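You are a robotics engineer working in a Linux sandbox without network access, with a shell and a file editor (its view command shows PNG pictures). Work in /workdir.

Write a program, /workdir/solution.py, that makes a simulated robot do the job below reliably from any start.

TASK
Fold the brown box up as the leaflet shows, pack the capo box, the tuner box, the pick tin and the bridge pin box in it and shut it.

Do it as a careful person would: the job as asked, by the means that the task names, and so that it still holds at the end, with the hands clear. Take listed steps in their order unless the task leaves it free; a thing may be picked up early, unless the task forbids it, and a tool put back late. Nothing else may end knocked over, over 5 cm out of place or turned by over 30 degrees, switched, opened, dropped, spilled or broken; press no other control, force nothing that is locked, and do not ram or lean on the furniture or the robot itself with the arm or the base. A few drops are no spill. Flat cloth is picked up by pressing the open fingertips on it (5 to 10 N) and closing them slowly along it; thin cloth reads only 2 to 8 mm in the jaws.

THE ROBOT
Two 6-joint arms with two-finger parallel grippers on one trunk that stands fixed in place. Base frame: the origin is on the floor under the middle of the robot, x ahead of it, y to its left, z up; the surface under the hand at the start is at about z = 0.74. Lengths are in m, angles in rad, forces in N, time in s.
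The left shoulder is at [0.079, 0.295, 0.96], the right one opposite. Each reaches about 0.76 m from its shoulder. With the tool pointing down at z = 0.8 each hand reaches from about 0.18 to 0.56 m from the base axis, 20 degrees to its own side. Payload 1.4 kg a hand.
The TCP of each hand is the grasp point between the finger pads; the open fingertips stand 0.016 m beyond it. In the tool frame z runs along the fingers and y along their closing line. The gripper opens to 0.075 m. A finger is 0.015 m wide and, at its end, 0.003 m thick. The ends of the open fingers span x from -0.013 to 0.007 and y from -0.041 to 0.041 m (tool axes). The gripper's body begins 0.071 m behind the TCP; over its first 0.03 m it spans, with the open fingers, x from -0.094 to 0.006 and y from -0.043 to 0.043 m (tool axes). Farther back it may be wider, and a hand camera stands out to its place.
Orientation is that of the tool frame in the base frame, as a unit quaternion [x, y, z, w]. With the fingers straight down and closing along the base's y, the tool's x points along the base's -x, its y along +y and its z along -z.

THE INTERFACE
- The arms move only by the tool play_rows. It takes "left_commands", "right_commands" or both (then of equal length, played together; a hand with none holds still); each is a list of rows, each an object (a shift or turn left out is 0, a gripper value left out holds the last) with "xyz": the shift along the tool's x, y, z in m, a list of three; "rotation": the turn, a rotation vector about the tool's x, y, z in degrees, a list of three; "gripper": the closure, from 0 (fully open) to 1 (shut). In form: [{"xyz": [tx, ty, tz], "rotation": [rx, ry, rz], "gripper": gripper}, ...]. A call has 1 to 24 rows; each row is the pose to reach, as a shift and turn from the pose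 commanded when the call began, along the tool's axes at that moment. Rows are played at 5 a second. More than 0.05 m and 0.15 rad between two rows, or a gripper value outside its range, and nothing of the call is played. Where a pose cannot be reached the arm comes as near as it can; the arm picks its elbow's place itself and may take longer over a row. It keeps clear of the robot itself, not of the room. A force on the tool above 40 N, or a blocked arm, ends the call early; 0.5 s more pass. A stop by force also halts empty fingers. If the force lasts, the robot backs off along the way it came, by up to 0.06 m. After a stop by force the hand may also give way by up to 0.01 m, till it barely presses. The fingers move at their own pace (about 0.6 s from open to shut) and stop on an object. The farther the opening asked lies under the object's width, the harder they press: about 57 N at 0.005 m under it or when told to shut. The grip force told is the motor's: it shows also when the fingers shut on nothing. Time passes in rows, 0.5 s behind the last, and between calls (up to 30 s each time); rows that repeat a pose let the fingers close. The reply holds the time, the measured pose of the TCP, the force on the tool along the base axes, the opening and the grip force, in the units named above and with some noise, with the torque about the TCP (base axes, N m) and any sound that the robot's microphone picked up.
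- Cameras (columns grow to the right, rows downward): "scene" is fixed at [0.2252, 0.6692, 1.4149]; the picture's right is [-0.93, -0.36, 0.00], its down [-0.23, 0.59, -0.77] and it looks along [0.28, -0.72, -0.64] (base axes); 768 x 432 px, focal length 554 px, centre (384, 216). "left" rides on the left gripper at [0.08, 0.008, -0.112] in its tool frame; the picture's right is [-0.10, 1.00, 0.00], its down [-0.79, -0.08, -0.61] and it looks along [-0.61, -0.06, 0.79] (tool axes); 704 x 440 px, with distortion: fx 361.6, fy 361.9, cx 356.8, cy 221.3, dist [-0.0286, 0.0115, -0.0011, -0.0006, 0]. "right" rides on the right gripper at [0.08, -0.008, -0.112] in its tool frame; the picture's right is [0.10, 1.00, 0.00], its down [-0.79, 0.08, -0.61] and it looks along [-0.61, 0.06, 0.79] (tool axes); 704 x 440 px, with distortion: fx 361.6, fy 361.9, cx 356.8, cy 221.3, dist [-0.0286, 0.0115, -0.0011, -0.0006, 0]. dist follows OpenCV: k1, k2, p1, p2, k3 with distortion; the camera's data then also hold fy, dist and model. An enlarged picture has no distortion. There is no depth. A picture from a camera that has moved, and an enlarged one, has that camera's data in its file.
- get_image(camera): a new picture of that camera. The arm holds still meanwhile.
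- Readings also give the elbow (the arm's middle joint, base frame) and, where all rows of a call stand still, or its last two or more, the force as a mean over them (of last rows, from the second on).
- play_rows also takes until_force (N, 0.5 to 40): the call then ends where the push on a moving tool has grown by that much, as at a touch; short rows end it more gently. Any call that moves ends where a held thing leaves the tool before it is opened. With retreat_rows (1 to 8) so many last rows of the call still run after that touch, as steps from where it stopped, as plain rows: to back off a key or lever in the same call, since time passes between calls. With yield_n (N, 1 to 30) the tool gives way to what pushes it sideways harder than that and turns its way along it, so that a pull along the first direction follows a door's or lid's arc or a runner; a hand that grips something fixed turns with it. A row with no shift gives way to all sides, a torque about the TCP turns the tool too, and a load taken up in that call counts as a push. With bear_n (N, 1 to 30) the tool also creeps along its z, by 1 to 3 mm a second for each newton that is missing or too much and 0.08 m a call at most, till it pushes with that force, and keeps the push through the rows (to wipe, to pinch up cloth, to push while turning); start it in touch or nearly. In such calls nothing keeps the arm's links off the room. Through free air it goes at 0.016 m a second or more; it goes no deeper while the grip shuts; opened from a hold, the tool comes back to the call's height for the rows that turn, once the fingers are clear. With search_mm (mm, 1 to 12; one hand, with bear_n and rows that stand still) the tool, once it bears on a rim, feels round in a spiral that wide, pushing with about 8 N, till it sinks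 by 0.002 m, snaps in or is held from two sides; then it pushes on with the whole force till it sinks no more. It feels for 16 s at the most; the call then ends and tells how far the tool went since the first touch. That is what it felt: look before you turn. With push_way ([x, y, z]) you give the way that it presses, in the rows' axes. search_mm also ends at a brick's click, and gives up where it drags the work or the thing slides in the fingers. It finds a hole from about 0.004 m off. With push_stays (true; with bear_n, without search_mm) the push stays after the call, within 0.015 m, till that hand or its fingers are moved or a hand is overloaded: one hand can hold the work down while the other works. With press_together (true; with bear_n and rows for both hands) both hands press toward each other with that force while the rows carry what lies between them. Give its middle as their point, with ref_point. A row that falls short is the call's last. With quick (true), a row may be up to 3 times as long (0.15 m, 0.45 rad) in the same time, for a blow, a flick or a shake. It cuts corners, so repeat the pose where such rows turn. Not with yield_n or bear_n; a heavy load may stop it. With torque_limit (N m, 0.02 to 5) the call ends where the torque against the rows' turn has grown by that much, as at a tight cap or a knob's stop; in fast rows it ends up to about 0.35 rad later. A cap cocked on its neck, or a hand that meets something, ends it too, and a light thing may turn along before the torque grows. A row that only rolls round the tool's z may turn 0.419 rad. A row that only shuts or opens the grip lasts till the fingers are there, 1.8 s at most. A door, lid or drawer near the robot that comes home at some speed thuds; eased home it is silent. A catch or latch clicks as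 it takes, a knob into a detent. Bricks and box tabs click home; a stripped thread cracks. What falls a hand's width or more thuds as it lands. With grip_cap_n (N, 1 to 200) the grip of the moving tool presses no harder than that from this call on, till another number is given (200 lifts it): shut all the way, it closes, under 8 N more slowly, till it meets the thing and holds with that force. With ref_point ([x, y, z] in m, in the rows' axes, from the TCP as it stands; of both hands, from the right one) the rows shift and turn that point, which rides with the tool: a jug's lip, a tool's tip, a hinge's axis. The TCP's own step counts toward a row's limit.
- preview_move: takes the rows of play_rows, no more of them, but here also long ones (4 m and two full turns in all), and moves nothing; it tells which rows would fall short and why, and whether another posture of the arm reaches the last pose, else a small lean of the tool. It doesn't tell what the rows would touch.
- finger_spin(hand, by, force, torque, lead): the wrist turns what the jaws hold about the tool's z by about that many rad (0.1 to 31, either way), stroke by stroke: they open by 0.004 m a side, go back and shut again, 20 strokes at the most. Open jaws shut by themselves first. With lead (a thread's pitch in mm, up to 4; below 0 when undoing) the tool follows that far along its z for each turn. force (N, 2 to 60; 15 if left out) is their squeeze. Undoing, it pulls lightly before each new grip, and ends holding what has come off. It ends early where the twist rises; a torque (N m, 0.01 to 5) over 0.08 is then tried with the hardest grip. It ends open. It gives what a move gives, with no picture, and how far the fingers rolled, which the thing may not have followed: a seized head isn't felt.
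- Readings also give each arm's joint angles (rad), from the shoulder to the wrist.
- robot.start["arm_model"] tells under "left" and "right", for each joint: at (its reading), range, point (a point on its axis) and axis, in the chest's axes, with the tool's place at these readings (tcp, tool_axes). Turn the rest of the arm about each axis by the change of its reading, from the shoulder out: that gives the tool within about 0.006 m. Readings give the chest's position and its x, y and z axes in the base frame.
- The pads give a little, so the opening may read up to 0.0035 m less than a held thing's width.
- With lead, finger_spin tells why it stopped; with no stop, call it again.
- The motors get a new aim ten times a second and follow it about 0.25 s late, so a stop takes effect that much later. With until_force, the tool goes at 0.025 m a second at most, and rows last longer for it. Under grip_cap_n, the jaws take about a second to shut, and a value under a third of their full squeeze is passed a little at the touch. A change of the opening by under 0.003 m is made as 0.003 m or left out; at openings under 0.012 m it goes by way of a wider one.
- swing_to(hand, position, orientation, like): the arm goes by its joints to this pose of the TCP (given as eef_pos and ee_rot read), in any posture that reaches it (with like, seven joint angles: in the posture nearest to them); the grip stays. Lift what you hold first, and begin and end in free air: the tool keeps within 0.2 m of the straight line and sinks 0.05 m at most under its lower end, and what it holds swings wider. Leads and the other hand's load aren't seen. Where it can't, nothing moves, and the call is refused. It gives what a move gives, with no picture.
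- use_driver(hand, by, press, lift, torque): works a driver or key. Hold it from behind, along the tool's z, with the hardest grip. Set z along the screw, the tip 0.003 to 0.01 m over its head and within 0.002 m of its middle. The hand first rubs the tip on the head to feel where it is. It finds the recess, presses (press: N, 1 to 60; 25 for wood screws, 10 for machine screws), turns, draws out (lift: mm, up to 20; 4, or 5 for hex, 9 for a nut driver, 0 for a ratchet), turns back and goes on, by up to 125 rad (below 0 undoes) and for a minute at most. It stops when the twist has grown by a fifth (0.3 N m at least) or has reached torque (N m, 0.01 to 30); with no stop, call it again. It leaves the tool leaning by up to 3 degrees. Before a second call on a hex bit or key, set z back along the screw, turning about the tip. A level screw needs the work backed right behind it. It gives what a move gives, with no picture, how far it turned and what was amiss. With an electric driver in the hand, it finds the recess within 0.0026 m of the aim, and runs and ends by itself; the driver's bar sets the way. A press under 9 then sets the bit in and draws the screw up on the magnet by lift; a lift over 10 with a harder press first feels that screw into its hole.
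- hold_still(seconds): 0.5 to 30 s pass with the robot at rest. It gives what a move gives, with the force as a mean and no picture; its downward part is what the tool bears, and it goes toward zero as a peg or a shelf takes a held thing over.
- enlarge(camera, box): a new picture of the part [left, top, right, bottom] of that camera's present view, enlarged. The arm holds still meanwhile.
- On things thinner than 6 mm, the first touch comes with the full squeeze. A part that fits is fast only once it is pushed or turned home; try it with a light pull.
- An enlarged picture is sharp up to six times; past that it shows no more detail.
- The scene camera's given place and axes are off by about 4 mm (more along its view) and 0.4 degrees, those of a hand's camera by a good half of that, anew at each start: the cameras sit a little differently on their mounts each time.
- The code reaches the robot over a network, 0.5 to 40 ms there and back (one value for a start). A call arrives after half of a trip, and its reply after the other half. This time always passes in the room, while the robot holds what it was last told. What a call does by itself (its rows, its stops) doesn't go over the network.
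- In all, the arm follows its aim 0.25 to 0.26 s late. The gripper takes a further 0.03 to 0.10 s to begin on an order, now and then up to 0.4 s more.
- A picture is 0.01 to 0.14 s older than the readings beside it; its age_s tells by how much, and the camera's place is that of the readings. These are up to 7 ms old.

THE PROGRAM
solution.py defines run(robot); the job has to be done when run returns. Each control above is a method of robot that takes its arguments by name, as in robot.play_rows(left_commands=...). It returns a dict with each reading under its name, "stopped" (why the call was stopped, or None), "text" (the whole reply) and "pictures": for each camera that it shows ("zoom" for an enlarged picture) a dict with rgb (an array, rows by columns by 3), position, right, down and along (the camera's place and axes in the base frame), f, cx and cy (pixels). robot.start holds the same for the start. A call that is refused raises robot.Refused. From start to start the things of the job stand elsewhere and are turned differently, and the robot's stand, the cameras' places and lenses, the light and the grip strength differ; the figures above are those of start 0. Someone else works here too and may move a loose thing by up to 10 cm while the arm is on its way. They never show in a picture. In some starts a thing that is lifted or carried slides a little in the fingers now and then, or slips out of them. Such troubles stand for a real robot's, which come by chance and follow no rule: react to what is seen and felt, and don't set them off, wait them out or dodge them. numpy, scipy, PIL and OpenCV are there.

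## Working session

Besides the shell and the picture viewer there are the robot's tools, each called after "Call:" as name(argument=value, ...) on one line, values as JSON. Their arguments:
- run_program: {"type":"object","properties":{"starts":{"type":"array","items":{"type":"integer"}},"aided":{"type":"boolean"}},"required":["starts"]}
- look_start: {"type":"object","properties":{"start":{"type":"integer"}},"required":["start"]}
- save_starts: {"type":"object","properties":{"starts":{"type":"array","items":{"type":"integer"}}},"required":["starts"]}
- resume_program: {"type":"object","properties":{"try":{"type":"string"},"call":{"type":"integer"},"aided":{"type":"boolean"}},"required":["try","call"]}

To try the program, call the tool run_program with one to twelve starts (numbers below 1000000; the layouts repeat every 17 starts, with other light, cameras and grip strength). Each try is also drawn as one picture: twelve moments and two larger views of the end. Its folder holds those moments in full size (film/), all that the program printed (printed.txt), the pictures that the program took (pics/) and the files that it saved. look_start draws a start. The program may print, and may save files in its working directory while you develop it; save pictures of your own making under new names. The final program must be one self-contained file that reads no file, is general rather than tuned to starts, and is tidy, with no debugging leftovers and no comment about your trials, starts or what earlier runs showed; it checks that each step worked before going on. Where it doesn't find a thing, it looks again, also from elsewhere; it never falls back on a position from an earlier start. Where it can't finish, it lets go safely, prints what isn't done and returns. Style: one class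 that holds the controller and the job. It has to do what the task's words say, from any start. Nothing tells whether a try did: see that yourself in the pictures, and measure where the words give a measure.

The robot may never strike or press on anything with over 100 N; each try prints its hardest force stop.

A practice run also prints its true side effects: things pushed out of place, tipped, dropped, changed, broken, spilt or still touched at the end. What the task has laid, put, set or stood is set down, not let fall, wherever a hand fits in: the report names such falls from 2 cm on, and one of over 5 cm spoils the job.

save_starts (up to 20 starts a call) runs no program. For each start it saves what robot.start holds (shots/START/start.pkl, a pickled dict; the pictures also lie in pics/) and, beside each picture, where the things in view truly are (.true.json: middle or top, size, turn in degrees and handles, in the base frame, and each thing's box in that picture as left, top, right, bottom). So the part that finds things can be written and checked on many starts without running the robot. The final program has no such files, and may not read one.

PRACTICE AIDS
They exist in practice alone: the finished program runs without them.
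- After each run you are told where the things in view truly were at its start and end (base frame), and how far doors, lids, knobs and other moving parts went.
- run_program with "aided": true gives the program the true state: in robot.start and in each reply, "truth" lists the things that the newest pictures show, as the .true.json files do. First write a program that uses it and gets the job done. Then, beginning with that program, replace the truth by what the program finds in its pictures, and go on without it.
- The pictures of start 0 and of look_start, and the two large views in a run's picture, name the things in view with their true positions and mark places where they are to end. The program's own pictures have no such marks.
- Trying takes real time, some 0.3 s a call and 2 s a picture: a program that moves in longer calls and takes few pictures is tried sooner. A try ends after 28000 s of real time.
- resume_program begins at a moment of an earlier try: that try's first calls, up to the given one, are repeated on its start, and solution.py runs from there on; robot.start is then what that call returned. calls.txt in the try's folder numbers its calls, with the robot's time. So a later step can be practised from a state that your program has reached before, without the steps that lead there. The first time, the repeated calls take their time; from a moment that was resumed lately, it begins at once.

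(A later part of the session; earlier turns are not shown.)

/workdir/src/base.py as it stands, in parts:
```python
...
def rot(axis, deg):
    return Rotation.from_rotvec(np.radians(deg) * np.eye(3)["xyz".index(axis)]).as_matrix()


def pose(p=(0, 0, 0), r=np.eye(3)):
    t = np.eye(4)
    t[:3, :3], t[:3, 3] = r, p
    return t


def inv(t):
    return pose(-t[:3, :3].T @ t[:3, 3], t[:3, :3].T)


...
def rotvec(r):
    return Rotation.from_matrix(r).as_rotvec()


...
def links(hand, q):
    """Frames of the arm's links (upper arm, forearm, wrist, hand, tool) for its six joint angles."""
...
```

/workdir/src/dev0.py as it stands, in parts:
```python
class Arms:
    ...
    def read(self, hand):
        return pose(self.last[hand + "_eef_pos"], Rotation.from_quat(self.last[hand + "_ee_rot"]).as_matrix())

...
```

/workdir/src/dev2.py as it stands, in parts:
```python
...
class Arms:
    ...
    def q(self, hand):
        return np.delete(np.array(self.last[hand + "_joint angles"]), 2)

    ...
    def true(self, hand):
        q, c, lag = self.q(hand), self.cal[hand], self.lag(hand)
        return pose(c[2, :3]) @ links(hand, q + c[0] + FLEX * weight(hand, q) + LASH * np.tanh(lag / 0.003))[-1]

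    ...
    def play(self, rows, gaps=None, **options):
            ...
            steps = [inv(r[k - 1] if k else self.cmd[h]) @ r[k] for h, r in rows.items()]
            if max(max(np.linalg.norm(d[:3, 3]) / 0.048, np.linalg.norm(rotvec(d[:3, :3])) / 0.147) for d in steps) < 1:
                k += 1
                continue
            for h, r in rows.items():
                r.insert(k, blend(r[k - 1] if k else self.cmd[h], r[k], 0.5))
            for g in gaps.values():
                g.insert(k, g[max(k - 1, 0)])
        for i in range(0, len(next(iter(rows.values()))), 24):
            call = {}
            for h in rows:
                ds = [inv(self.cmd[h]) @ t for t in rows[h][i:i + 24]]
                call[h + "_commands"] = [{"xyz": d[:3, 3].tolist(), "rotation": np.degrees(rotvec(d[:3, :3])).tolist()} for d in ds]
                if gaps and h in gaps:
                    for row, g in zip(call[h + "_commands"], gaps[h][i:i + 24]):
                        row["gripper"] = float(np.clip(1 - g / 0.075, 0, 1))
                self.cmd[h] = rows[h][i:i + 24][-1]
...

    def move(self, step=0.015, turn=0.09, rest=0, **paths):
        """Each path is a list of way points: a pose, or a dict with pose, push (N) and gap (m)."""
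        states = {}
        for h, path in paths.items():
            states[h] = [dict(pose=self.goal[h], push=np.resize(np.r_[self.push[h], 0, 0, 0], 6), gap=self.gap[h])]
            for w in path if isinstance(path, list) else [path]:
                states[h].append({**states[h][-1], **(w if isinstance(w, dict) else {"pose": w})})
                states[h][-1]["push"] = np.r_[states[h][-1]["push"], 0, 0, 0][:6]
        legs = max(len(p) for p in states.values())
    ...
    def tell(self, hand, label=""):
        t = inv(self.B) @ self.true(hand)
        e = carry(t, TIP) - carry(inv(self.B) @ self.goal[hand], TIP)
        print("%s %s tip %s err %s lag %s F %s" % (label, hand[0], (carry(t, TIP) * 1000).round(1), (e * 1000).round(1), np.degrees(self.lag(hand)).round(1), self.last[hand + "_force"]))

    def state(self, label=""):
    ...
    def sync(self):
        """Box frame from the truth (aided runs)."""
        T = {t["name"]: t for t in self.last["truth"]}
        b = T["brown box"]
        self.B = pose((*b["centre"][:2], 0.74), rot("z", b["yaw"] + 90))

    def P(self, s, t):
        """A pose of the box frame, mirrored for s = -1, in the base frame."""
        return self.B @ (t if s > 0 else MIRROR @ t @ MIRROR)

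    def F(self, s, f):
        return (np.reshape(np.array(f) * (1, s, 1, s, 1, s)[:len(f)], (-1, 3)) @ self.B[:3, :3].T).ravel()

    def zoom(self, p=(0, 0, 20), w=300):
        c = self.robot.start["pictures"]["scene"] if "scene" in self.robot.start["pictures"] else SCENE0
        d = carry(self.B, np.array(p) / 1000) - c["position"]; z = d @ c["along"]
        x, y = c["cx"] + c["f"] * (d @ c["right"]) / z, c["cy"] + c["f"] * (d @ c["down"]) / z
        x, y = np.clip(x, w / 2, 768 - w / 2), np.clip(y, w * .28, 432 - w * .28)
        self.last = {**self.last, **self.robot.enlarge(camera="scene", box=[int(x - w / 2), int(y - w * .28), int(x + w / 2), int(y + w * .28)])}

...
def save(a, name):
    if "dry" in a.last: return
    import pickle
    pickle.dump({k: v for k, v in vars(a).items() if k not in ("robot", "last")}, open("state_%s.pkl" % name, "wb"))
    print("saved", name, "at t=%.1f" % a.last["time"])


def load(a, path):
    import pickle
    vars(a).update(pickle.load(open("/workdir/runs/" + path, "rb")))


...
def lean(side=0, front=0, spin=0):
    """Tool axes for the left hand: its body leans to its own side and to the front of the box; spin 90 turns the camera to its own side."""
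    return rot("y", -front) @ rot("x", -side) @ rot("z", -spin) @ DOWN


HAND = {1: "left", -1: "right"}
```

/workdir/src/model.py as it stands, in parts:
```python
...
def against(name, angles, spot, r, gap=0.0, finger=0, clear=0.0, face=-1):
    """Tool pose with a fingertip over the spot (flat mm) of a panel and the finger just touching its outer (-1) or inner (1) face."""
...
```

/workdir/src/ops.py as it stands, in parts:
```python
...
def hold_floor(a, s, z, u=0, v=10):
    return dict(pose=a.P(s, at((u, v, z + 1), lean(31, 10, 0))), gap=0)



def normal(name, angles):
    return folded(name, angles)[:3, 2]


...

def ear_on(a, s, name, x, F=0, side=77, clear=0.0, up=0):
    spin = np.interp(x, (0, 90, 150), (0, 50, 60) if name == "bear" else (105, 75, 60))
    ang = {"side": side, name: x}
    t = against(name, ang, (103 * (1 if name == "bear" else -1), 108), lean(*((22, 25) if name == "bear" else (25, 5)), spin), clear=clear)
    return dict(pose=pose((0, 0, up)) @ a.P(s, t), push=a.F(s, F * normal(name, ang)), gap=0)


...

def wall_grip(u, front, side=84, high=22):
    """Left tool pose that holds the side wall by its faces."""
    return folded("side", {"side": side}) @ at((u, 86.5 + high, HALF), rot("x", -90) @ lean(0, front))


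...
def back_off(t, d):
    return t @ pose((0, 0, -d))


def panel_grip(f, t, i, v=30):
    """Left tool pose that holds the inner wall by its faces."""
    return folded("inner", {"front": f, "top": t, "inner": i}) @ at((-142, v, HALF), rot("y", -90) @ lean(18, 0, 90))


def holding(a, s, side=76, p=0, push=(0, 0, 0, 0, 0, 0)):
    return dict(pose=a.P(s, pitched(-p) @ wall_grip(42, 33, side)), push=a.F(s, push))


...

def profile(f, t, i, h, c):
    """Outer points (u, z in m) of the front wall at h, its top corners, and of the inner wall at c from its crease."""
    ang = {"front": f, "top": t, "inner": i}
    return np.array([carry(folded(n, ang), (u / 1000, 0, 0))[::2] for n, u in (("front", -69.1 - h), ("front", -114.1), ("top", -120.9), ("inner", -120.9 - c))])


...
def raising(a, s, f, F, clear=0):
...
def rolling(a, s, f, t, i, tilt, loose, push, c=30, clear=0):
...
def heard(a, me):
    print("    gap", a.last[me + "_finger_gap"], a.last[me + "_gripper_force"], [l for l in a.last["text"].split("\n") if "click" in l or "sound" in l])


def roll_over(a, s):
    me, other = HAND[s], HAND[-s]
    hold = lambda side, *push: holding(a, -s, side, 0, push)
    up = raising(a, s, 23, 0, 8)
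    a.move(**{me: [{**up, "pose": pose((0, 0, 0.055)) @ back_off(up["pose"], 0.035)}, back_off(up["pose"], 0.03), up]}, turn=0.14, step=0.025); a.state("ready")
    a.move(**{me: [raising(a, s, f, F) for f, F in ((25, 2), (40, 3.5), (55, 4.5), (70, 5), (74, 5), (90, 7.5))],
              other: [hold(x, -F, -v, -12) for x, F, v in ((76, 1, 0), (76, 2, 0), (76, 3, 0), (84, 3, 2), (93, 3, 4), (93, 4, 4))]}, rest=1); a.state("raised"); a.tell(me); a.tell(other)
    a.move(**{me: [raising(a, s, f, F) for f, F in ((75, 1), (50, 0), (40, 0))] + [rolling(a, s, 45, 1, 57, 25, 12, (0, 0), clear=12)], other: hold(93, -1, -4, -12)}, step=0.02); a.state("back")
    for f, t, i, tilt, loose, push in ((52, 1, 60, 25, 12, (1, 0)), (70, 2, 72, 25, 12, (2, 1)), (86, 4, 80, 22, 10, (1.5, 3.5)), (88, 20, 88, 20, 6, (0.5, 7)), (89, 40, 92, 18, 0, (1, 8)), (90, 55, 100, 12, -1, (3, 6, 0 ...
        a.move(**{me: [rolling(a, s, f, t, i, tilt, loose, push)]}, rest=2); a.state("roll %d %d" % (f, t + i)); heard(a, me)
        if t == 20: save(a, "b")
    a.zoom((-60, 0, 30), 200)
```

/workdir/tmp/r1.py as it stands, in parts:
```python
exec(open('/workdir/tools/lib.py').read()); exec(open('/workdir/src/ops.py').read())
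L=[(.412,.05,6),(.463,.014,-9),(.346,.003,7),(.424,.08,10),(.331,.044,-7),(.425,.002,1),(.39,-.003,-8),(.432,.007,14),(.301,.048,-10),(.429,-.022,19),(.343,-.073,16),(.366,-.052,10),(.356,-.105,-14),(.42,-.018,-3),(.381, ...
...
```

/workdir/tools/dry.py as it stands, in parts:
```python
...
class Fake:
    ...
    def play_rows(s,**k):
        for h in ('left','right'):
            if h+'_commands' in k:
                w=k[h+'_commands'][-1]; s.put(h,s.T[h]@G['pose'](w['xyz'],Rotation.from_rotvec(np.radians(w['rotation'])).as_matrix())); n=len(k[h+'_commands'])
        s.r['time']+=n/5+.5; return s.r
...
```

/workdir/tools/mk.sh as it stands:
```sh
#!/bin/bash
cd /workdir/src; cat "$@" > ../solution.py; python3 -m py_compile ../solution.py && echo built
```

```bash
cd /workdir; python3 - <<'E'
s=open('src/ops.py').read()
old=s[s.index("def ear_on("):s.index("def wall_grip(")]
new='''def ear_on(a, s, name, x, F=0, side=86, clear=0.0, up=0):
    spin = np.interp(x, (0, 90, 150), (0, 50, 60) if name == "bear" else (105, 75, 60))
    ang = {"side": side, name: x}
    t = against(name, ang, (105 * (1 if name == "bear" else -1), 112), lean(*((8, 19) if name == "bear" else (6, 10)), spin), clear=clear)
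    return dict(pose=pose((0, 0, up)) @ a.P(s, t), push=a.F(s, F * normal(name, ang)), gap=0)


def tap(a, s, x, F=0, clear=0, up=0):
    t = against("side", {"side": x}, (0, 112), lean(8, 15), clear=clear)
    return dict(pose=pose((0, 0, up)) @ a.P(s, t), push=a.F(s, F * normal("side", {"side": x})), gap=0)


def ears(a, s):
    me = HAND[s]
    e = lambda *p, **k: ear_on(a, s, *p, **k)
    for name in ("fear", "bear"):
        a.move(**{me: [e(name, -40, clear=10, up=0.045), e(name, -40, clear=8)]}, turn=0.14, step=0.03)
        a.move(**{me: [e(name, x, np.interp(x, (-30, 20, 60, 160), (0.5, 1.5, 1.2, 1.3))) for x in np.linspace(-20, 160, 10)]}, turn=0.14, rest=1); a.state(name)
        a.move(**{me: [e(name, x) for x in (120, 95, 70)] + [e(name, 65, up=0.045)]}, turn=0.14, step=0.03)
    a.state("ears")
    a.move(**{me: [tap(a, s, 70, 0, 10, 0.04), tap(a, s, 70, 0, 8), tap(a, s, 92, 3)]}, turn=0.14, step=0.025, rest=1)
    a.move(**{me: [tap(a, s, 80, 0, 5), tap(a, s, 80, 0, 5, 0.05)]}, step=0.025); a.state("tapped")


'''
s=s.replace(old,new)
old=s[s.index("def holding("):s.index("def profile(")]
new='''def arched(p, b):
    """The floor pitched by p with the back wall folded by b and the tuck's end on the table."""
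    return pose((0.069, 0, 0.0014 + 0.207 * np.sin(np.radians(p - b))), rot("y", p)) @ pose((-0.069, 0, -0.0014))


def holding(a, s, side=89, p=0, b=0, push=(0, 0, 0)):
    return dict(pose=a.P(s, arched(p, b) @ wall_grip(15, 30, side)), push=a.F(s, push))


def crease_ends(a, s):
    me, other = HAND[s], HAND[-s]
    g = holding(a, s)["pose"]
    grip = arched(32, 0) @ panel_grip(0, 0, 0)
    a.move(**{me: [dict(pose=back_off(g, 0.06), gap=0.04), g]}, turn=0.14, step=0.025)
    a.move(**{me: [dict(gap=0)]}, rest=2); a.state("grip")
    a.move(**{me: [holding(a, s, p=p) for p in (10, 20, 32)]}, rest=1, step=0.02); a.state("pitched"); a.tell(me)
    a.move(**{other: [dict(pose=a.P(-s, pose((0, 0.08, 0)) @ back_off(grip, 0.05)), gap=0.06), a.P(-s, back_off(grip, 0.045)), a.P(-s, grip)]}, turn=0.14, step=0.03)
    a.move(**{other: [dict(gap=0)]}, rest=2); a.state("panel"); print(a.last[other + "_finger_gap"])
    low = lambda f, t, i, *push, p=0, b=0: dict(pose=a.P(-s, arched(p, b) @ panel_grip(f, t, i)), push=a.F(-s, np.r_[push, np.zeros(6)][:6]))
    steps = ((34, 14), (42, 32), (50, 50))
    a.move(**{other: [low(0, 0, 0, 1, 0, 1.5, p=p, b=b) for p, b in steps], me: [holding(a, s, 89, p, b, (-1, 0, -4)) for p, b in steps]}, step=0.012, rest=1); a.state("back"); a.tell(other)
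    steps = ((38, 11, 13), (25, 12, 35), (12, 13, 57), (0, 13, 72))
    a.move(**{other: [low(0, t, i, 0, 0, -2, 0, 0.3, p=p, b=p) for p, t, i in steps], me: [holding(a, s, 89, p, p) for p, t, i in steps]}, step=0.012); a.state("lowered"); a.tell(other)
    a.move(**{other: [low(0, 12, x, 0, 0, -8, 0, 0.2) for x in (80, 92, 108)], me: holding(a, s, push=(0, 0, -12))}, rest=1); a.state("inner"); a.tell(other)
    a.move(**{other: [low(0, 6, 72, 0, 0, -2, 0, 0.05)] + [low(x, 3, 60, 4 * np.sin(np.radians(x)), 0, 4 * np.cos(np.radians(x))) for x in (5, 15, 30, 45, 60)]}, rest=1); a.state("front"); a.tell(other)
    end = low(30, 2, 58)
    a.move(**{other: [end, dict(gap=0.04), {}, back_off(end["pose"], 0.05)]}); a.state("free")


'''
s=s.replace(old,new)
old=s[s.index("def roll_over("):]
new='''def roll_over(a, s):
    me, other = HAND[s], HAND[-s]
    hold = lambda side, *push: holding(a, -s, side, push=push)
    up = raising(a, s, 27, 0, 8)
    a.move(**{me: [{**up, "pose": pose((0, 0, 0.055)) @ back_off(up["pose"], 0.035)}, back_off(up["pose"], 0.03), up]}, turn=0.14, step=0.025); a.state("ready")
    a.move(**{me: [raising(a, s, f, F) for f, F in ((29, 2), (40, 3), (55, 4), (70, 5), (88, 6))], other: [hold(90, -F, -1, -12) for F in (1, 1, 2, 2, 3)]}, rest=1); a.state("raised"); a.tell(me); a.tell(other)
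    a.move(**{me: [raising(a, s, f, F) for f, F in ((75, 1), (50, 0), (40, 0))] + [rolling(a, s, 45, 1, 57, 25, 12, (0, 0), clear=12)], other: hold(90, 0, -1, -12)}, step=0.02); a.state("back")
    save(a, "b")
    for f, t, i, tilt, loose, push in ((52, 1, 60, 25, 12, (1, 0)), (70, 2, 72, 25, 12, (2, 1)), (84, 4, 88, 22, 10, (1.5, 3)), (87, 8, 108, 20, 6, (0.5, 5)), (89, 25, 112, 18, 0, (1, 7)), (90, 45, 112, 12, -1, (3, 6, 0.05)), (90, 70, 108, 4, -2, (3, 3, 0.08))):
        a.move(**{me: [rolling(a, s, f, t, i, tilt, loose, push)]}, rest=1); a.state("roll %d %d" % (f, t + i)); heard(a, me)
    a.tell(me); a.zoom((-60, 0, 30), 200)
'''
s=s.replace(old,new)
open('src/ops.py','w').write(s)
E
cat > src/exp25.py <<'E'

def run(robot):
    np.set_printoptions(suppress=True, linewidth=150)
    a = Arms(robot)
    load(a, "044_start0/state_a.pkl"); a.sync()
    a.move(right=[tap(a, -1, 70, 0, 10, 0.04), tap(a, -1, 70, 0, 8), tap(a, -1, 92, 3)], turn=0.14, step=0.025, rest=1)
    a.move(right=[tap(a, -1, 80, 0, 5), tap(a, -1, 80, 0, 5, 0.05)], step=0.025); a.state("tapped")
    a.move(left=[dict(push=(0, 0, 0)), hold_floor(a, 1, 70, v=50), hold_floor(a, 1, 80, v=120)], right=[{}, {}, hold_floor(a, -1, 80, v=30)], step=0.03, turn=0.14)
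    a.move(right=[hold_floor(a, -1, 12, v=22), hold_floor(a, -1, 3, v=22), dict(push=(0, 0, -12))], step=0.025)
    ears(a, 1)
    a.move(right=[dict(push=(0, 0, 0)), hold_floor(a, -1, 70, v=40), hold_floor(a, -1, 160, v=240)], step=0.03)
    save(a, "a")
    crease_ends(a, 1)
    save(a, "c")
E
tools/mk.sh base.py model.py dev2.py ops.py exp25.py; python3 tools/dryall.py 0 5 6
```

```text
built
                  0    5    6 |    0    5    6
tapped          307  360  344 |   38   39   40 |   73   72   51  t=6
fear             16   16   16 |   33   33   33 |   51   66   39  t=20
bear              6    6    6 |   45   25   31 |   74  100   74  t=29
ears             10   10   10 |   41   22   29 |  149  174  165  t=31
tapped           67   68   59 |   50   31   37 |   79  105   89  t=35
grip            110  110  110 |   46   52   75 |   46   67   45  t=42
pitched         262  263  270 |   14   -9    0 |   87  107   87  t=44
panel            90   90   90 |   49   46   55 |   74   72   61  t=51
back            104   87   86 |  -23  -30  -26 |   63   68   61  t=54
lowered          20   19   18 |   -1  -21  -18 |   58   70   32  t=57
inner            -5   -4   -5 |   24   36   57 |   44   66   39  t=60
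front           -17  -16  -18 |    5   16   40 |   32   46    9  t=66
free            -16  -15  -19 |   15   26   48 |   86   99   56  t=69
```

```bash
cd /workdir; python3 - <<'E'
s=open('src/ops.py').read()
s=s.replace("return pose((0.069, 0, 0.0014 + 0.207","return pose((0.069 - 0.002 * p, 0, 0.0014 + 0.207")
s=s.replace("wall_grip(15, 30, side)","wall_grip(40, 21, side)").replace("((34, 14), (42, 32), (50, 50))","((34, 14), (41, 32), (48, 48))")
open('src/ops.py','w').write(s)
E
tools/mk.sh base.py model.py dev2.py ops.py exp25.py; python3 tools/dryall.py 0 5 6 | tail -8
```

```text
built
grip            110  110  110 |   46   52   63 |   93  115   69  t=42
pitched         269  270  277 |   14   -5    0 |  120  140  118  t=44
panel           123  123  123 |   53   53   38 |   52   56   48  t=51
back            141  141  141 |   16  -13   -4 |   49   51   38  t=53
lowered          27   27   27 |   20   -1    5 |   25   29    9  t=57
inner            14   14    5 |   24   36   57 |   70   81   39  t=60
front            -4   -4   -6 |    5   16   40 |   32   46    9  t=65
free             -4   -4   -6 |   15   26   48 |   86   99   56  t=69
```

```bash
cd /workdir; sed -i 's/def panel_grip(f, t, i, v=30)/def panel_grip(f, t, i, v=46)/; s/rot("y", -90) @ lean(18, 0, 90))/rot("y", -90) @ lean(22, 0, 90))/' src/ops.py; sed -i 's/    save(a, "c")/    save(a, "c"); roll_over(a, -1); save(a, "d")/' src/exp25.py; tools/mk.sh base.py model.py dev2.py ops.py exp25.py; python3 tools/dryall.py 0 | tail -16
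```

```text
built
panel           135 |   43 |   54  t=50
back            152 |   16 |   51  t=53
lowered          49 |   20 |   23  t=57
inner            44 |   33 |   72  t=60
front            25 |   14 |   33  t=65
free             25 |   24 |   89  t=68
ready            69 |   57 |   -2  t=71
raised           37 |   65 |   33  t=73
back             39 |   67 |   26  t=75
roll 52 61       51 |   78 |   40  t=76
roll 70 74       46 |   84 |   61  t=77
roll 84 92       42 |   92 |   85  t=78
roll 87 116      38 |   93 |   94  t=79
roll 89 137      34 |   90 |   99  t=80
roll 90 157      31 |   81 |  114  t=81
roll 90 178      25 |   69 |  135  t=82
```

Call:
resume_program(try="044_start0", call=38, aided=true)

```text
start 0: the program ran to its end; ended at 168 s after 31 calls; force stops 0; side effects: spares box front is still touched; spares box inner is still touched; spares box left side is still touched; picture: runs/045_start0/film.png
truly, at the start (base frame, m): brown box middle [0.412, 0.05, 0.741], turned -84.0 degrees; capo box middle [0.492, 0.26, 0.749], turned -39.0 degrees; brown box inside top [0.414, 0.05, 0.743], turned -84.0 degrees; tuner box middle [0.325, -0.184, 0.749], turned -121.0 degrees; pick tin middle [0.646, 0.278, 0.748], turned -124.0 degrees; bridge pin box middle [0.654, -0.116, 0.748], turned 15.0 degrees; brown box left front ear middle [0.306, 0.148, 0.741], turned to -0.0 degrees (shut 90.0, open 0.0); brown box left side middle [0.4, 0.159, 0.741], turned to 0.0 degrees (shut 90.0, open 0.0); brown box left back ear middle [0.491, 0.169, 0.741], turned to 0.0 degrees (shut 90.0, open 0.0); brown box front wall middle [0.321, 0.04, 0.741], turned to -0.0 degrees (shut 90.0, open 0.0); patch lead middle [0.353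, -0.4, 0.743]; power lead middle [0.353, -0.488, 0.743]; brown box wall top middle [0.295, 0.037, 0.741], turned to -0.0 degrees (shut 90.0, open 0.0); brown box inner wall middle [0.27, 0.034, 0.741], turned to 0.0 degrees (shut 90.0, open 0.0); power lead middle [0.353, -0.312, 0.743]; brown box back wall middle [0.503, 0.06, 0.741], turned to -0.0 degrees (shut 90.0, open 0.0)
truly, at the end (base frame, m): brown box middle [0.413, 0.043, 0.741], turned -82.0 degrees; capo box middle [0.492, 0.26, 0.749], turned -39.0 degrees; brown box inside top [0.415, 0.043, 0.743], turned -82.0 degrees; tuner box middle [0.325, -0.184, 0.749], turned -121.0 degrees; pick tin middle [0.646, 0.278, 0.748], turned -124.0 degrees; bridge pin box middle [0.654, -0.116, 0.748], turned 15.0 degrees; brown box right front ear middle [0.356, -0.023, 0.763], turned to 89.5 degrees (shut 90.0, open 0.0); brown box left side middle [0.401, 0.129, 0.764], turned to 89.2 degrees (shut 90.0, open 0.0); brown box wall top middle [0.343, 0.033, 0.79], turned to 8.7 degrees (shut 90.0, open 0.0); brown box inner wall middle [0.359, 0.036, 0.777], turned to 130.2 degrees (shut 90.0, open 0.0); brown box front wall middle [0.344, 0.033, 0.764], turned to 87.5 degrees (shut 90.0, open 0.0); brown box left back ear middle [0.473, 0.113, 0.764], turned to 83.2 degrees (shut 90.0, open 0.0); brown box right side middle [0.425, -0.042, 0.764], turned to 91.9 degrees (shut 90.0, open 0.0); brown box left front ear middle [0.34, 0.092, 0.764], turned to 89.4 degrees (shut 90.0, open 0.0); brown box back wall middle [0.503, 0.055, 0.747], turned to 14.1 degrees (shut 90.0, open 0.0); brown box right back ear middle [0.487, -0.008, 0.763], turned to 88.0 degrees (shut 90.0, open 0.0)
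truly, parts that move: brown box left front ear turns from 90 (shut) to 0 (open) degrees: -0 at the start, -22.2 to 158.1 on the way, 89.4 at the end; brown box left side turns from 90 (shut) to 0 (open) degrees: 0 at the start, 0 to 92 on the way, 89.2 at the end; brown box left back ear turns from 90 (shut) to 0 (open) degrees: 0 at the start, -22.2 to 164.4 on the way, 83.2 at the end; brown box front wall turns from 90 (shut) to 0 (open) degrees: -0 at the start, -2 to 90.5 on the way, 87.5 at the end; brown box wall top turns from 90 (shut) to 0 (open) degrees: -0 at the start, -1 to 8.8 on the way, 8.7 at the end; brown box inner wall turns from 90 (shut) to 0 (open) degrees: 0 at the start, -1.4 to 130.2 on the way, 130.2 at the end; brown box back wall turns from 90 (shut) to 0 (open) degrees: -0 at the start, -0.8 to 44.6 on the way, 14.1 at the end; brown box right side turns from 90 (shut) to 0 (open) degrees: 92.7 at the start, 77.6 to 92.8 on the way, 91.9 at the end
84.0 tilt 0 lbe=84 lfe=82 ls=88 rbe=89 rfe=88 rs=92
pitched t=130 box [0.359, 0.043, 0.87] -89.0 tilt 31 bw=4 l=3 lbe=83 lfe=82 ls=78 rbe=88 rs=92
 l tip [ -2.2  84.3 145.2] err [ 5.7 -2.6  0.1] lag [-0.3  0.7 -0.1  1.2 -1.1 -0.8] F [-3.7, 1.2, -0.8]
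panel t=136 box [0.365, 0.044, 0.886] -84.0 tilt 30 lbe=83 lfe=82 ls=90 rbe=88 rfe=88
0.0023
back t=139 box [0.35, 0.041, 0.791] -83.0 tilt 45 bw=45 fw=4 iw=-1 lbe=86 lfe=82 ls=89 rfe=88
 r tip [-165.6  -46.8  161.5] err [ 2.6 -0.8  3.3] lag [-0.3  0.3 -1.3 -0.1 -0.2  0.7] F [-0.9, -3.2, -0.1]
lowered t=143 box [0.406, 0.044, 0.742] -85.0 tilt 0 bw=16 fw=-2 iw=83 lbe=83 lfe=82 ls=88 rfe=88 rs=92 wt=4
 r tip [-130.3  -44.2   33.1] err [-7.7  1.8  9.1] lag [-0.9  3.4 -0.3 -1.  -1.2 -1.6] F [-4.7, -2.6, 12.9]
inner t=146 box [0.406, 0.044, 0.741] -85.0 tilt 0 bw=16 iw=117 lbe=83 lfe=82 ls=88 rfe=88 rs=92 wt=3
 r tip [-110.5  -44.7   27.6] err [-0.3  1.3  6.5] lag [-0.   3.5  0.4 -2.8  2.7 -1.9] F [-2.3, -1.2, 8.8]
front t=152 box [0.409, 0.044, 0.742] -84.0 tilt 1 bw=16 fw=51 iw=68 lbe=83 lfe=86 ls=89 rfe=88 rs=92 wt=4
 r tip [-85.  -46.   69.9] err [-1.8 -0.   5.7] lag [-0.8  1.1 -2.4 -2.3 -0.3 -1. ] F [-8.0, -3.4, -0.7]
free t=155 box [0.41, 0.044, 0.741] -84.0 tilt 0 bw=15 fw=20 iw=59 lbe=83 lfe=82 ls=88 rfe=88 rs=92
saved c at t=155.1
ready t=158 box [0.41, 0.044, 0.741] -84.0 tilt 0 bw=15 fw=20 iw=59 lbe=83 lfe=82 ls=88 rfe=88 rs=92
raised t=159 box [0.414, 0.043, 0.745] -82.0 tilt 2 bw=15 fw=90 iw=59 lbe=83 lfe=90 ls=91 rfe=90 rs=92
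 r tip [-68.4 -43.4  43.5] err [ 5.4 -1.4  7.6] lag [-1.2  0.6 -2.3 -2.7  1.4 -1.7] F [-5.6, -3.3, 0.4]
 l tip [30.6 82.3 21. ] err [-9.4 -4.2 -2.4] lag [ 0.4  3.6  2.3  5.5 -1.2 -1.9] F [1.7, -0.3, 10.1]
back t=162 box [0.413, 0.043, 0.741] -82.0 tilt 0 bw=14 fw=45 iw=59 lbe=83 lfe=85 ls=89 rbe=88 rfe=88
saved b at t=161.5
roll 52 61 t=163 box [0.413, 0.043, 0.741] -82.0 tilt 0 bw=14 fw=49 iw=62 lbe=83 lfe=86 ls=88 rfe=88 rs=92 wt=1
    gap 0.0385 0.1 []
roll 70 74 t=164 box [0.413, 0.043, 0.741] -82.0 tilt 0 bw=14 fw=69 iw=69 lbe=83 lfe=88 ls=88 rfe=89 rs=92 wt=2
    gap 0.0413 0.2 []
roll 84 92 t=165 box [0.413, 0.043, 0.741] -82.0 tilt 0 bw=14 fw=81 iw=87 lbe=83 lfe=89 ls=88 rbe=88 rfe=89 rs=92 wt=5
    gap 0.0445 0.0 []
roll 87 116 t=166 box [0.413, 0.043, 0.741] -82.0 tilt 0 bw=14 fw=78 iw=114 lbe=83 lfe=89 ls=88 rbe=88 rfe=89 rs=92 wt=9
    gap 0.0374 0.7 []
  stopped: stopped in row 3 (right hand): the held thing left the tool; the commanded pose is now the measured one
```

```bash
cd /workdir; python3 - <<'E'
s=open('src/dev2.py').read()
old=s[s.index("        for i in range(0, len(next(iter(rows.values()))), 24):"):s.index("    def move(")]
new='''        i = 0
        while i < len(next(iter(rows.values()))):
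            call = {}
            for h in rows:
                ds = [inv(self.cmd[h]) @ t for t in rows[h][i:i + 24]]
                call[h + "_commands"] = [{"xyz": d[:3, 3].tolist(), "rotation": np.degrees(rotvec(d[:3, :3])).tolist()} for d in ds]
                if gaps and h in gaps:
                    for row, g in zip(call[h + "_commands"], gaps[h][i:i + 24]):
                        row["gripper"] = float(np.clip(1 - g / 0.075, 0, 1))
                self.cmd[h] = rows[h][i:i + 24][-1]
            self.last = self.robot.play_rows(**call, **options)
            if "short by" in self.last["text"]: raise SystemExit(print("  SHORT", [l for l in self.last["text"].split("\\n") if "short" in l]))
            for l in self.last["text"].split("\\n"):
                if any(w in l for w in ("click", "sound", "thud", "heard")): print("  >>", l)
            if self.last["stopped"]:
                print("  stopped:", self.last["stopped"][:70])
                for h in rows:
                    self.cmd[h] = links(h, self.q(h))[-1]
                if "left the tool" in self.last["stopped"]:
                    i += int(self.last["stopped"].split()[3]) - 1
                    return self.play({h: r[i:] for h, r in rows.items()}, {h: g[i:] for h, g in gaps.items()}, **options)
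                if not options: raise SystemExit
                for h in rows:
                    self.goal[h] = self.true(h)
                return False
            i += 24
        return True

'''
s=s.replace(old,new)
open('src/dev2.py','w').write(s)
E
cat > src/exp26.py <<'E'

def run(robot):
    np.set_printoptions(suppress=True, linewidth=150)
    a = Arms(robot)
    load(a, "045_start0/state_b.pkl"); a.sync(); s = -1; me = "right"
    for f, t, i, tilt, loose, push in ((52, 1, 60, 25, 12, (1, 0)), (70, 2, 72, 25, 12, (2, 1)), (86, 4, 88, 22, 6, (1.5, 3)), (89, 8, 108, 20, 1, (1, 4)), (90, 12, 125, 18, 0, (2, 4)), (90, 25, 135, 12, -1, (3, 4, 0.05)), (90, 60, 118, 4, -2, (3, 3, 0.08))):
        a.move(**{me: [rolling(a, s, f, t, i, tilt, loose, push)]}, rest=1); a.state("roll %d %d" % (f, t + i)); heard(a, me)
    a.move(right=dict(gap=0), rest=2); a.state("squeezed"); heard(a, me); a.tell(me)
    a.zoom((-60, 0, 30), 170)
    save(a, "a")
    a.move(right=[dict(push=(0, 0, -10))], rest=1); a.state("pull 10")
    a.move(right=[dict(push=(0, 0, -20))], rest=1); a.state("pull 20")
    a.move(right=[dict(push=(0, 0, -28))], rest=1); a.state("pull 28"); a.tell(me)
    a.move(right=[dict(push=(0, 0, 0)), dict(gap=0.03)], rest=2); a.state("open")
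    a.zoom((-60, 0, 30), 170)
E
tools/mk.sh base.py model.py dev2.py ops.py exp26.py; grep -n "161.5" runs/045_start0/calls.txt
```

```text
built
64:64 161.5 s play_rows
```

Call:
resume_program(try="045_start0", call=64, aided=true)

```text
start 0: the program ran to its end; ended at 183 s after 15 calls; force stops 0; side effects: spares box front is still touched; spares box inner is still touched; spares box left side is still touched; picture: runs/046_start0/film.png
truly, at the start (base frame, m): brown box middle [0.412, 0.05, 0.741], turned -84.0 degrees; capo box middle [0.492, 0.26, 0.749], turned -39.0 degrees; brown box inside top [0.414, 0.05, 0.743], turned -84.0 degrees; tuner box middle [0.325, -0.184, 0.749], turned -121.0 degrees; pick tin middle [0.646, 0.278, 0.748], turned -124.0 degrees; bridge pin box middle [0.654, -0.116, 0.748], turned 15.0 degrees; brown box left front ear middle [0.306, 0.148, 0.741], turned to -0.0 degrees (shut 90.0, open 0.0); brown box left side middle [0.4, 0.159, 0.741], turned to 0.0 degrees (shut 90.0, open 0.0); brown box left back ear middle [0.491, 0.169, 0.741], turned to 0.0 degrees (shut 90.0, open 0.0); brown box front wall middle [0.321, 0.04, 0.741], turned to -0.0 degrees (shut 90.0, open 0.0); patch lead middle [0.353, -0.4, 0.743]; power lead middle [0.353, -0.488, 0.743]; brown box wall top middle [0.295, 0.037, 0.741], turned to -0.0 degrees (shut 90.0, open 0.0); brown box inner wall middle [0.27, 0.034, 0.741], turned to 0.0 degrees (shut 90.0, open 0.0); power lead middle [0.353, -0.312, 0.743]; brown box back wall middle [0.503, 0.06, 0.741], turned to -0.0 degrees (shut 90.0, open 0.0)
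truly, at the end (base frame, m): brown box middle [0.414, 0.043, 0.742], turned -82.0 degrees; capo box middle [0.492, 0.26, 0.749], turned -39.0 degrees; brown box inside top [0.416, 0.043, 0.743], turned -82.0 degrees; tuner box middle [0.325, -0.184, 0.749], turned -121.0 degrees; pick tin middle [0.646, 0.278, 0.748], turned -124.0 degrees; bridge pin box middle [0.654, -0.116, 0.748], turned 15.0 degrees; brown box right front ear middle [0.356, -0.023, 0.763], turned to 89.5 degrees (shut 90.0, open 0.0); brown box left side middle [0.402, 0.129, 0.765], turned to 88.9 degrees (shut 90.0, open 0.0); brown box inner wall middle [0.36, 0.036, 0.776], turned to 104.3 degrees (shut 90.0, open 0.0); brown box wall top middle [0.343, 0.033, 0.789], turned to 37.0 degrees (shut 90.0, open 0.0); brown box left back ear middle [0.474, 0.113, 0.765], turned to 83.2 degrees (shut 90.0, open 0.0); brown box front wall middle [0.343, 0.033, 0.764], turned to 85.2 degrees (shut 90.0, open 0.0); brown box right side middle [0.425, -0.042, 0.765], turned to 92.0 degrees (shut 90.0, open 0.0); brown box left front ear middle [0.341, 0.092, 0.765], turned to 89.2 degrees (shut 90.0, open 0.0); brown box back wall middle [0.504, 0.055, 0.748], turned to 14.1 degrees (shut 90.0, open 0.0); brown box right back ear middle [0.488, -0.008, 0.764], turned to 88.0 degrees (shut 90.0, open 0.0)
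truly, parts that move: brown box left front ear turns from 90 (shut) to 0 (open) degrees: -0 at the start, -22.2 to 158.1 on the way, 89.2 at the end; brown box left side turns from 90 (shut) to 0 (open) degrees: 0 at the start, 0 to 92 on the way, 88.9 at the end; brown box left back ear turns from 90 (shut) to 0 (open) degrees: 0 at the start, -22.2 to 164.4 on the way, 83.2 at the end; brown box front wall turns from 90 (shut) to 0 (open) degrees: -0 at the start, -2 to 90.7 on the way, 85.2 at the end; brown box wall top turns from 90 (shut) to 0 (open) degrees: -0 at the start, -1 to 52.1 on the way, 37 at the end; brown box inner wall turns from 90 (shut) to 0 (open) degrees: 0 at the start, -1.4 to 133.2 on the way, 104.3 at the end; brown box back wall turns from 90 (shut) to 0 (open) degrees: -0 at the start, -0.8 to 44.6 on the way, 14.1 at the end; brown box right back ear turns from 90 (shut) to 0 (open) degrees: 88.8 at the start, 88 to 88.8 on the way, 88 at the end
roll 52 61 t=163 box [0.413, 0.043, 0.741] -82.0 tilt 0 bw=14 fw=51 iw=61 lbe=83 lfe=86 ls=88 rfe=88 rs=92 wt=1
    gap 0.0385 0.1 []
roll 70 74 t=164 box [0.413, 0.043, 0.741] -82.0 tilt 0 bw=14 fw=70 iw=70 lbe=83 lfe=88 ls=88 rfe=89 rs=92 wt=3
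    gap 0.0413 0.1 []
roll 86 92 t=165 box [0.413, 0.043, 0.741] -82.0 tilt 0 bw=14 fw=83 iw=88 lbe=83 lfe=89 ls=88 rbe=88 rfe=89 rs=92 wt=6
    gap 0.0385 0.1 []
roll 89 116 t=166 box [0.413, 0.043, 0.741] -82.0 tilt 0 bw=14 fw=90 iw=106 lbe=83 lfe=90 ls=88 rbe=88 rfe=90 rs=92 wt=8
    gap 0.0325 0.7 []
roll 90 137 t=168 box [0.413, 0.043, 0.741] -82.0 tilt 0 bw=14 fw=89 iw=130 lbe=83 lfe=90 ls=88 rbe=88 rfe=90 rs=92 wt=9
    gap 0.0239 2.0 []
  stopped: stopped in row 3 (right hand): the held thing left the tool; the comma
roll 90 160 t=170 box [0.414, 0.043, 0.742] -82.0 tilt 0 bw=14 fw=90 iw=133 lbe=83 lfe=90 ls=89 rbe=88 rfe=90 rs=92 wt=26
    gap 0.0148 13.3 []
roll 90 178 t=172 box [0.414, 0.043, 0.742] -82.0 tilt 0 bw=14 fw=91 iw=128 lbe=83 lfe=90 ls=90 rbe=88 rfe=90 rs=92 wt=43
    gap 0.0104 30.8 []
squeezed t=173 box [0.414, 0.043, 0.742] -82.0 tilt 0 bw=14 fw=91 iw=127 lbe=83 lfe=90 ls=90 rbe=88 rfe=90 rs=92 wt=48
    gap 0.0094 56.7 []
 r tip [-62.9 -41.1  26.1] err [1.8 0.9 6.5] lag [-0.3  1.9  0.5 -3.8  1.3 -0.9] F [-1.6, -0.4, 7.1]
saved a at t=173.1
pull 10 t=175 box [0.414, 0.043, 0.742] -82.0 tilt 0 bw=14 fw=91 iw=125 lbe=83 lfe=90 ls=90 rbe=88 rfe=90 rs=92 wt=50
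pull 20 t=176 box [0.414, 0.043, 0.742] -82.0 tilt 0 bw=14 fw=91 iw=125 lbe=83 lfe=90 ls=89 rbe=88 rfe=90 rs=92 wt=51
pull 28 t=178 box [0.414, 0.043, 0.742] -82.0 tilt 0 bw=14 fw=91 iw=124 lbe=83 lfe=90 ls=89 rbe=88 rfe=90 rs=92 wt=52
 r tip [-69.7 -46.7  17.3] err [-5.1 -4.7 -2.3] lag [ 0.1  7.5  4.8  4.4  1.6 -0. ] F [2.3, 1.3, 26.2]
open t=183 box [0.414, 0.043, 0.742] -82.0 tilt 0 bw=14 fw=85 iw=104 lbe=83 lfe=89 ls=89 rbe=88 rfe=90 rs=92 wt=37
```

```bash
cd /workdir; grep saved runs/045_start0/printed.txt; python3 - <<'E'
s=open('src/ops.py').read()
old=s[s.index("    steps = ((38, 11, 13)"):s.index("def profile(")]
new='''    def up(f, t, F, p=0, M=0):
        return low(f, t, 3, F * np.sin(np.radians(f + p)), 0, F * np.cos(np.radians(f + p)), 0, M, p=p, b=p)
    steps = ((40, 14), (27, 32), (13, 52), (0, 72))
    a.move(**{other: [up(f, 3, 3, p) for p, f in steps], me: [holding(a, s, 89, p, p, (-2, 0, -2 - 3 * (p == 0))) for p, f in steps]}, step=0.012); a.state("lowered"); a.tell(other)
    a.move(**{other: [up(88, 4, 3), up(90, 12, 1.5, M=0.25), up(90, 35, 1.5, M=0.2)], me: holding(a, s, push=(-2, 0, -12))}, rest=1); a.state("front"); a.tell(other)
    end = up(52, 16, 0)
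    a.move(**{other: [end, dict(gap=0.04), {}, back_off(end["pose"], 0.04)]}); a.state("free")


'''
s=s.replace(old,new)
old=s[s.index("def roll_over("):]
new='''def roll_over(a, s):
    me, other = HAND[s], HAND[-s]
    first = rolling(a, s, 42, 15, 0, 25, 0, (0, 0), clear=8, c=32); first["gap"] = 0.03
    a.move(**{me: [{**first, "pose": pose((0, 0, 0.05)) @ first["pose"]}, first]}, turn=0.14, step=0.025); a.state("ready")
    save(a, "b")
    for f, t, i, tilt, loose, push in ((65, 20, 2, 25, 15, (2, -0.3)), (88, 35, 4, 25, 15, (2.8, 1.5)), (90, 65, 6, 25, 12, (1.8, 3.8)), (90, 95, 8, 22, 6, (0.5, 5)), (90, 108, 15, 20, 1, (0.5, 8)), (90, 105, 40, 16, 0, (1, 7)), (90, 92, 72, 10, -1, (2, 6, 0.05)), (90, 90, 90, 3, -2, (2, 6, 0.08))):
        a.move(**{me: [rolling(a, s, f, t, i, tilt, loose, push, c=32 if t + i < 130 else 28)]}, rest=1); a.state("roll %d %d" % (f, t + i)); heard(a, me)
    a.tell(me)
    a.move(**{me: dict(gap=0)}, rest=2); a.state("squeezed"); heard(a, me)
    a.move(**{me: [dict(push=(0, 0, 0), gap=0.03), {}, pose((0, 0, 0.06)) @ a.goal[me]]}); a.state("open")
    a.zoom((-60, 0, 30), 200)
'''
s=s.replace(old,new)
s=s.replace('''a.last[me + "_gripper_force"], [l for l in a.last["text"].split("\\n") if "click" in l or "sound" in l])''','a.last[me + "_gripper_force"])')
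open('src/ops.py','w').write(s)
E
cat > src/exp25.py <<'E'

def run(robot):
    np.set_printoptions(suppress=True, linewidth=150)
    a = Arms(robot)
    load(a, "045_start0/state_a.pkl"); a.sync()
    crease_ends(a, 1)
    roll_over(a, -1); save(a, "d")
E
tools/mk.sh base.py model.py dev2.py ops.py exp25.py; python3 tools/dryall.py 0 5; cat runs/045_start0/calls.txt | sed -n 46,52p
```

```text
saved a at t=124.8
saved c at t=155.1
saved b at t=161.5
built
                  0    5 |    0    5
grip            378  334 |   40   39 |   66   76  t=5
pitched         391  347 |   14   -5 |  120  140  t=7
panel           135  135 |   37   37 |   49   52  t=14
back            152  152 |   16  -13 |   51   51  t=17
lowered          61   61 |   19   -3 |   53   57  t=20
front            22   23 |  -33  -10 |   82  105  t=23
free             22   23 |   -2   10 |   54   63  t=28
ready            63   63 |   74   65 |   26   29  t=29
roll 65 22       58   58 |   77   68 |   42   48  t=30
roll 88 39       52   52 |   86   77 |   67   80  t=32
roll 90 71       46   46 |   94   84 |   90  105  t=33
roll 90 103      41   41 |   94   86 |   96  110  t=34
roll 90 123      39   39 |   92   89 |   95  108  t=35
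roll 90 145      36   36 |   87   95 |  106  118  t=36
roll 90 164      33   33 |   78   89 |  117  130  t=37
roll 90 180      27   28 |   67   78 |  132  145  t=38
squeezed         27   28 |   67   78 |  133  144  t=39
open             27   28 |   60   71 |  134  146  t=41
46 110.7 s play_rows
47 115.0 s play_rows
48 117.0 s play_rows
49 119.5 s play_rows
50 120.8 s play_rows
51 124.8 s play_rows
52 126.3 s play_rows
```

```bash
cd /workdir; sed -i 's/\[up(88, 4, 3), up(90, 12, 1.5, M=0.25), up(90, 35, 1.5, M=0.2)\]/[up(88, 4, 3)]/; s/end = up(52, 16, 0)/end = up(55, 0, 0)/; s/rolling(a, s, 42, 15, 0, 25/rolling(a, s, 42, 0, 0, 25/; s/((65, 20, 2, 25, 15, (2, -0.3)), (88, 35, 4, 25, 15, (2.8, 1.5)),/((65, 2, 2, 15, 15, (1.5, -0.5)), (90, 4, 3, 15, 20, (3, 0.5)), (90, 15, 8, 20, 15, (5, 2.5)), (90, 35, 6, 25, 15, (3.8, 3.3)),/' src/ops.py; tools/mk.sh base.py model.py dev2.py ops.py exp25.py; python3 tools/dryall.py 0 | sed -n 7,12p
```

```text
built
front            46 |   55 |   83  t=21
free             50 |   59 |   26  t=25
ready            64 |   69 |   19  t=26
roll 65 4        57 |   79 |   41  t=27
roll 90 7        54 |   85 |   80  t=29
roll 90 23       54 |   88 |  101  t=30
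```

Call:
resume_program(try="045_start0", call=51, aided=true)

```text
start 0: the program ran to its end; ended at 165 s after 23 calls; force stops 0; side effects: spares box left side is still touched; spares box inner is still touched; picture: runs/047_start0/film.png
truly, at the start (base frame, m): brown box middle [0.412, 0.05, 0.741], turned -84.0 degrees; capo box middle [0.492, 0.26, 0.749], turned -39.0 degrees; brown box inside top [0.414, 0.05, 0.743], turned -84.0 degrees; tuner box middle [0.325, -0.184, 0.749], turned -121.0 degrees; pick tin middle [0.646, 0.278, 0.748], turned -124.0 degrees; bridge pin box middle [0.654, -0.116, 0.748], turned 15.0 degrees; brown box left front ear middle [0.306, 0.148, 0.741], turned to -0.0 degrees (shut 90.0, open 0.0); brown box left side middle [0.4, 0.159, 0.741], turned to 0.0 degrees (shut 90.0, open 0.0); brown box left back ear middle [0.491, 0.169, 0.741], turned to 0.0 degrees (shut 90.0, open 0.0); brown box front wall middle [0.321, 0.04, 0.741], turned to -0.0 degrees (shut 90.0, open 0.0); patch lead middle [0.353, -0.4, 0.743]; power lead middle [0.353, -0.488, 0.743]; brown box wall top middle [0.295, 0.037, 0.741], turned to -0.0 degrees (shut 90.0, open 0.0); brown box inner wall middle [0.27, 0.034, 0.741], turned to 0.0 degrees (shut 90.0, open 0.0); power lead middle [0.353, -0.312, 0.743]; brown box back wall middle [0.503, 0.06, 0.741], turned to -0.0 degrees (shut 90.0, open 0.0)
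truly, at the end (base frame, m): brown box middle [0.404, 0.051, 0.762], turned -84.0 degrees; capo box middle [0.492, 0.26, 0.749], turned -39.0 degrees; brown box inside top [0.406, 0.051, 0.763], turned -84.0 degrees; tuner box middle [0.325, -0.184, 0.749], turned -121.0 degrees; pick tin middle [0.646, 0.278, 0.748], turned -124.0 degrees; bridge pin box middle [0.654, -0.116, 0.748], turned 15.0 degrees; brown box right front ear middle [0.353, -0.011, 0.803], turned to 88.7 degrees (shut 90.0, open 0.0); brown box left side middle [0.401, 0.138, 0.782], turned to 90.7 degrees (shut 90.0, open 0.0); brown box left back ear middle [0.469, 0.12, 0.763], turned to 83.3 degrees (shut 90.0, open 0.0); brown box front wall middle [0.332, 0.044, 0.803], turned to 59.8 degrees (shut 90.0, open 0.0); brown box wall top middle [0.326, 0.044, 0.828], turned to 2.7 degrees (shut 90.0, open 0.0); brown box right side middle [0.42, -0.033, 0.786], turned to 91.9 degrees (shut 90.0, open 0.0); brown box inner wall middle [0.322, 0.044, 0.853], turned to 2.7 degrees (shut 90.0, open 0.0); brown box left front ear middle [0.34, 0.103, 0.8], turned to 88.2 degrees (shut 90.0, open 0.0); brown box back wall middle [0.493, 0.06, 0.744], turned to 16.1 degrees (shut 90.0, open 0.0); brown box right back ear middle [0.48, -0.001, 0.767], turned to 88.0 degrees (shut 90.0, open 0.0)
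truly, parts that move: brown box left front ear turns from 90 (shut) to 0 (open) degrees: -0 at the start, -22.2 to 158.1 on the way, 88.2 at the end; brown box left side turns from 90 (shut) to 0 (open) degrees: 0 at the start, 0 to 92 on the way, 90.7 at the end; brown box left back ear turns from 90 (shut) to 0 (open) degrees: 0 at the start, -22.2 to 164.4 on the way, 83.3 at the end; brown box front wall turns from 90 (shut) to 0 (open) degrees: -0 at the start, -0 to 90.6 on the way, 59.8 at the end; brown box wall top turns from 90 (shut) to 0 (open) degrees: -0 at the start, -2.6 to 8.1 on the way, 2.7 at the end; brown box inner wall turns from 90 (shut) to 0 (open) degrees: 0 at the start, -5 to 8.2 on the way, 2.7 at the end; brown box back wall turns from 90 (shut) to 0 (open) degrees: -0 at the start, -1 to 44.9 on the way, 16.1 at the end; brown box right back ear turns from 90 (shut) to 0 (open) degrees: 88.8 at the start, 88 to 88.8 on the way, 88 at the end
 fw=4 iw=-1 lbe=85 lfe=82 ls=89 rfe=88
 r tip [-165.5  -45.9  161.7] err [2.7 0.1 3.5] lag [-0.2  0.4 -1.4  0.2  0.1  0.7] F [-0.5, -1.3, -0.5]
lowered t=143 box [0.404, 0.052, 0.741] -83.0 tilt 0 bw=16 fw=84 iw=-5 lbe=83 lfe=89 ls=90 rfe=90 rs=92 wt=-3
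 r tip [-86.  -39.8  81.5] err [ 3.1  6.2 10.1] lag [-1.4  1.6 -1.2 -2.5  0.7 -1. ] F [-7.0, -1.2, 5.6]
front t=145 box [0.405, 0.052, 0.741] -83.0 tilt 0 bw=16 fw=91 lbe=83 lfe=90 ls=90 rfe=90 rs=92 wt=3
 r tip [-69.7 -38.9  82.8] err [-1.1  7.1  8.6] lag [-1.2  1.3 -0.9 -3.4  1.6 -1.3] F [-6.9, -0.9, 1.4]
free t=148 box [0.405, 0.052, 0.741] -83.0 tilt 0 bw=16 fw=46 lbe=83 lfe=87 ls=90 rbe=88 rfe=88 wt=1
ready t=149 box [0.405, 0.052, 0.741] -83.0 tilt 0 bw=16 fw=41 lbe=83 lfe=86 ls=90 rfe=88 rs=92
saved b at t=149.3
roll 65 4 t=151 box [0.404, 0.052, 0.741] -83.0 tilt 0 bw=16 fw=65 iw=2 lbe=83 lfe=88 ls=90 rfe=89 rs=92 wt=2
    gap 0.0151 0.2
roll 90 7 t=152 box [0.405, 0.052, 0.741] -83.0 tilt 0 bw=16 fw=85 iw=2 lbe=83 lfe=89 ls=90 rfe=90 rs=92 wt=3
    gap 0.0203 0.3
roll 90 23 t=153 box [0.405, 0.052, 0.741] -83.0 tilt 0 bw=16 fw=91 iw=4 lbe=83 lfe=90 ls=90 rfe=90 rs=92 wt=5
    gap 0.0281 0.9
roll 90 41 t=154 box [0.405, 0.052, 0.741] -83.0 tilt 0 bw=16 fw=84 iw=2 lbe=83 lfe=89 ls=90 rbe=88 rfe=89 rs=92 wt=3
    gap 0.0411 0.2
roll 90 71 t=155 box [0.405, 0.052, 0.741] -83.0 tilt 0 bw=16 fw=65 iw=1 lbe=83 lfe=88 ls=90 rbe=88 rfe=89 rs=92 wt=1
    gap 0.053 1.3
roll 90 103 t=156 box [0.405, 0.052, 0.741] -83.0 tilt 0 bw=16 fw=57 iw=1 lbe=83 lfe=88 ls=90 rbe=88 rfe=89 rs=92 wt=2
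    gap 0.0499 0.4
roll 90 123 t=157 box [0.405, 0.053, 0.741] -83.0 tilt 0 bw=16 fw=57 iw=2 lbe=83 lfe=88 ls=90 rfe=89 rs=92 wt=2
    gap 0.039 0.1
roll 90 145 t=159 box [0.404, 0.052, 0.741] -83.0 tilt 0 bw=16 fw=55 iw=8 lbe=83 lfe=87 ls=90 rbe=88 rfe=89 rs=92 wt=8
    gap 0.0338 56.7
roll 90 164 t=160 box [0.404, 0.053, 0.741] -83.0 tilt 0 bw=16 fw=65 iw=5 lbe=83 lfe=88 ls=90 rbe=88 rfe=89 rs=92 wt=6
    gap 0.0338 57.1
roll 90 180 t=161 box [0.404, 0.053, 0.741] -83.0 tilt 0 bw=16 fw=73 iw=4 lbe=83 lfe=88 ls=90 rbe=88 rfe=89 rs=92 wt=5
    gap 0.0338 56.3
 r tip [-72.2 -53.7  11.4] err [ -7.5 -11.7  -6.8] lag [-0.5  1.7 -0.9 -1.8 -0.3  1.6] F [-4.5, -3.6, 3.2]
squeezed t=162 box [0.404, 0.053, 0.741] -83.0 tilt 0 bw=16 fw=73 iw=4 lbe=83 lfe=88 ls=90 rbe=88 rfe=89 rs=92 wt=4
    gap 0.0338 57.1
open t=165 box [0.404, 0.051, 0.762] -84.0 tilt 16 bw=16 fw=60 iw=3 lbe=83 lfe=88 ls=91 rbe=88 rfe=89 rs=92 wt=3
saved d at t=164.6
```

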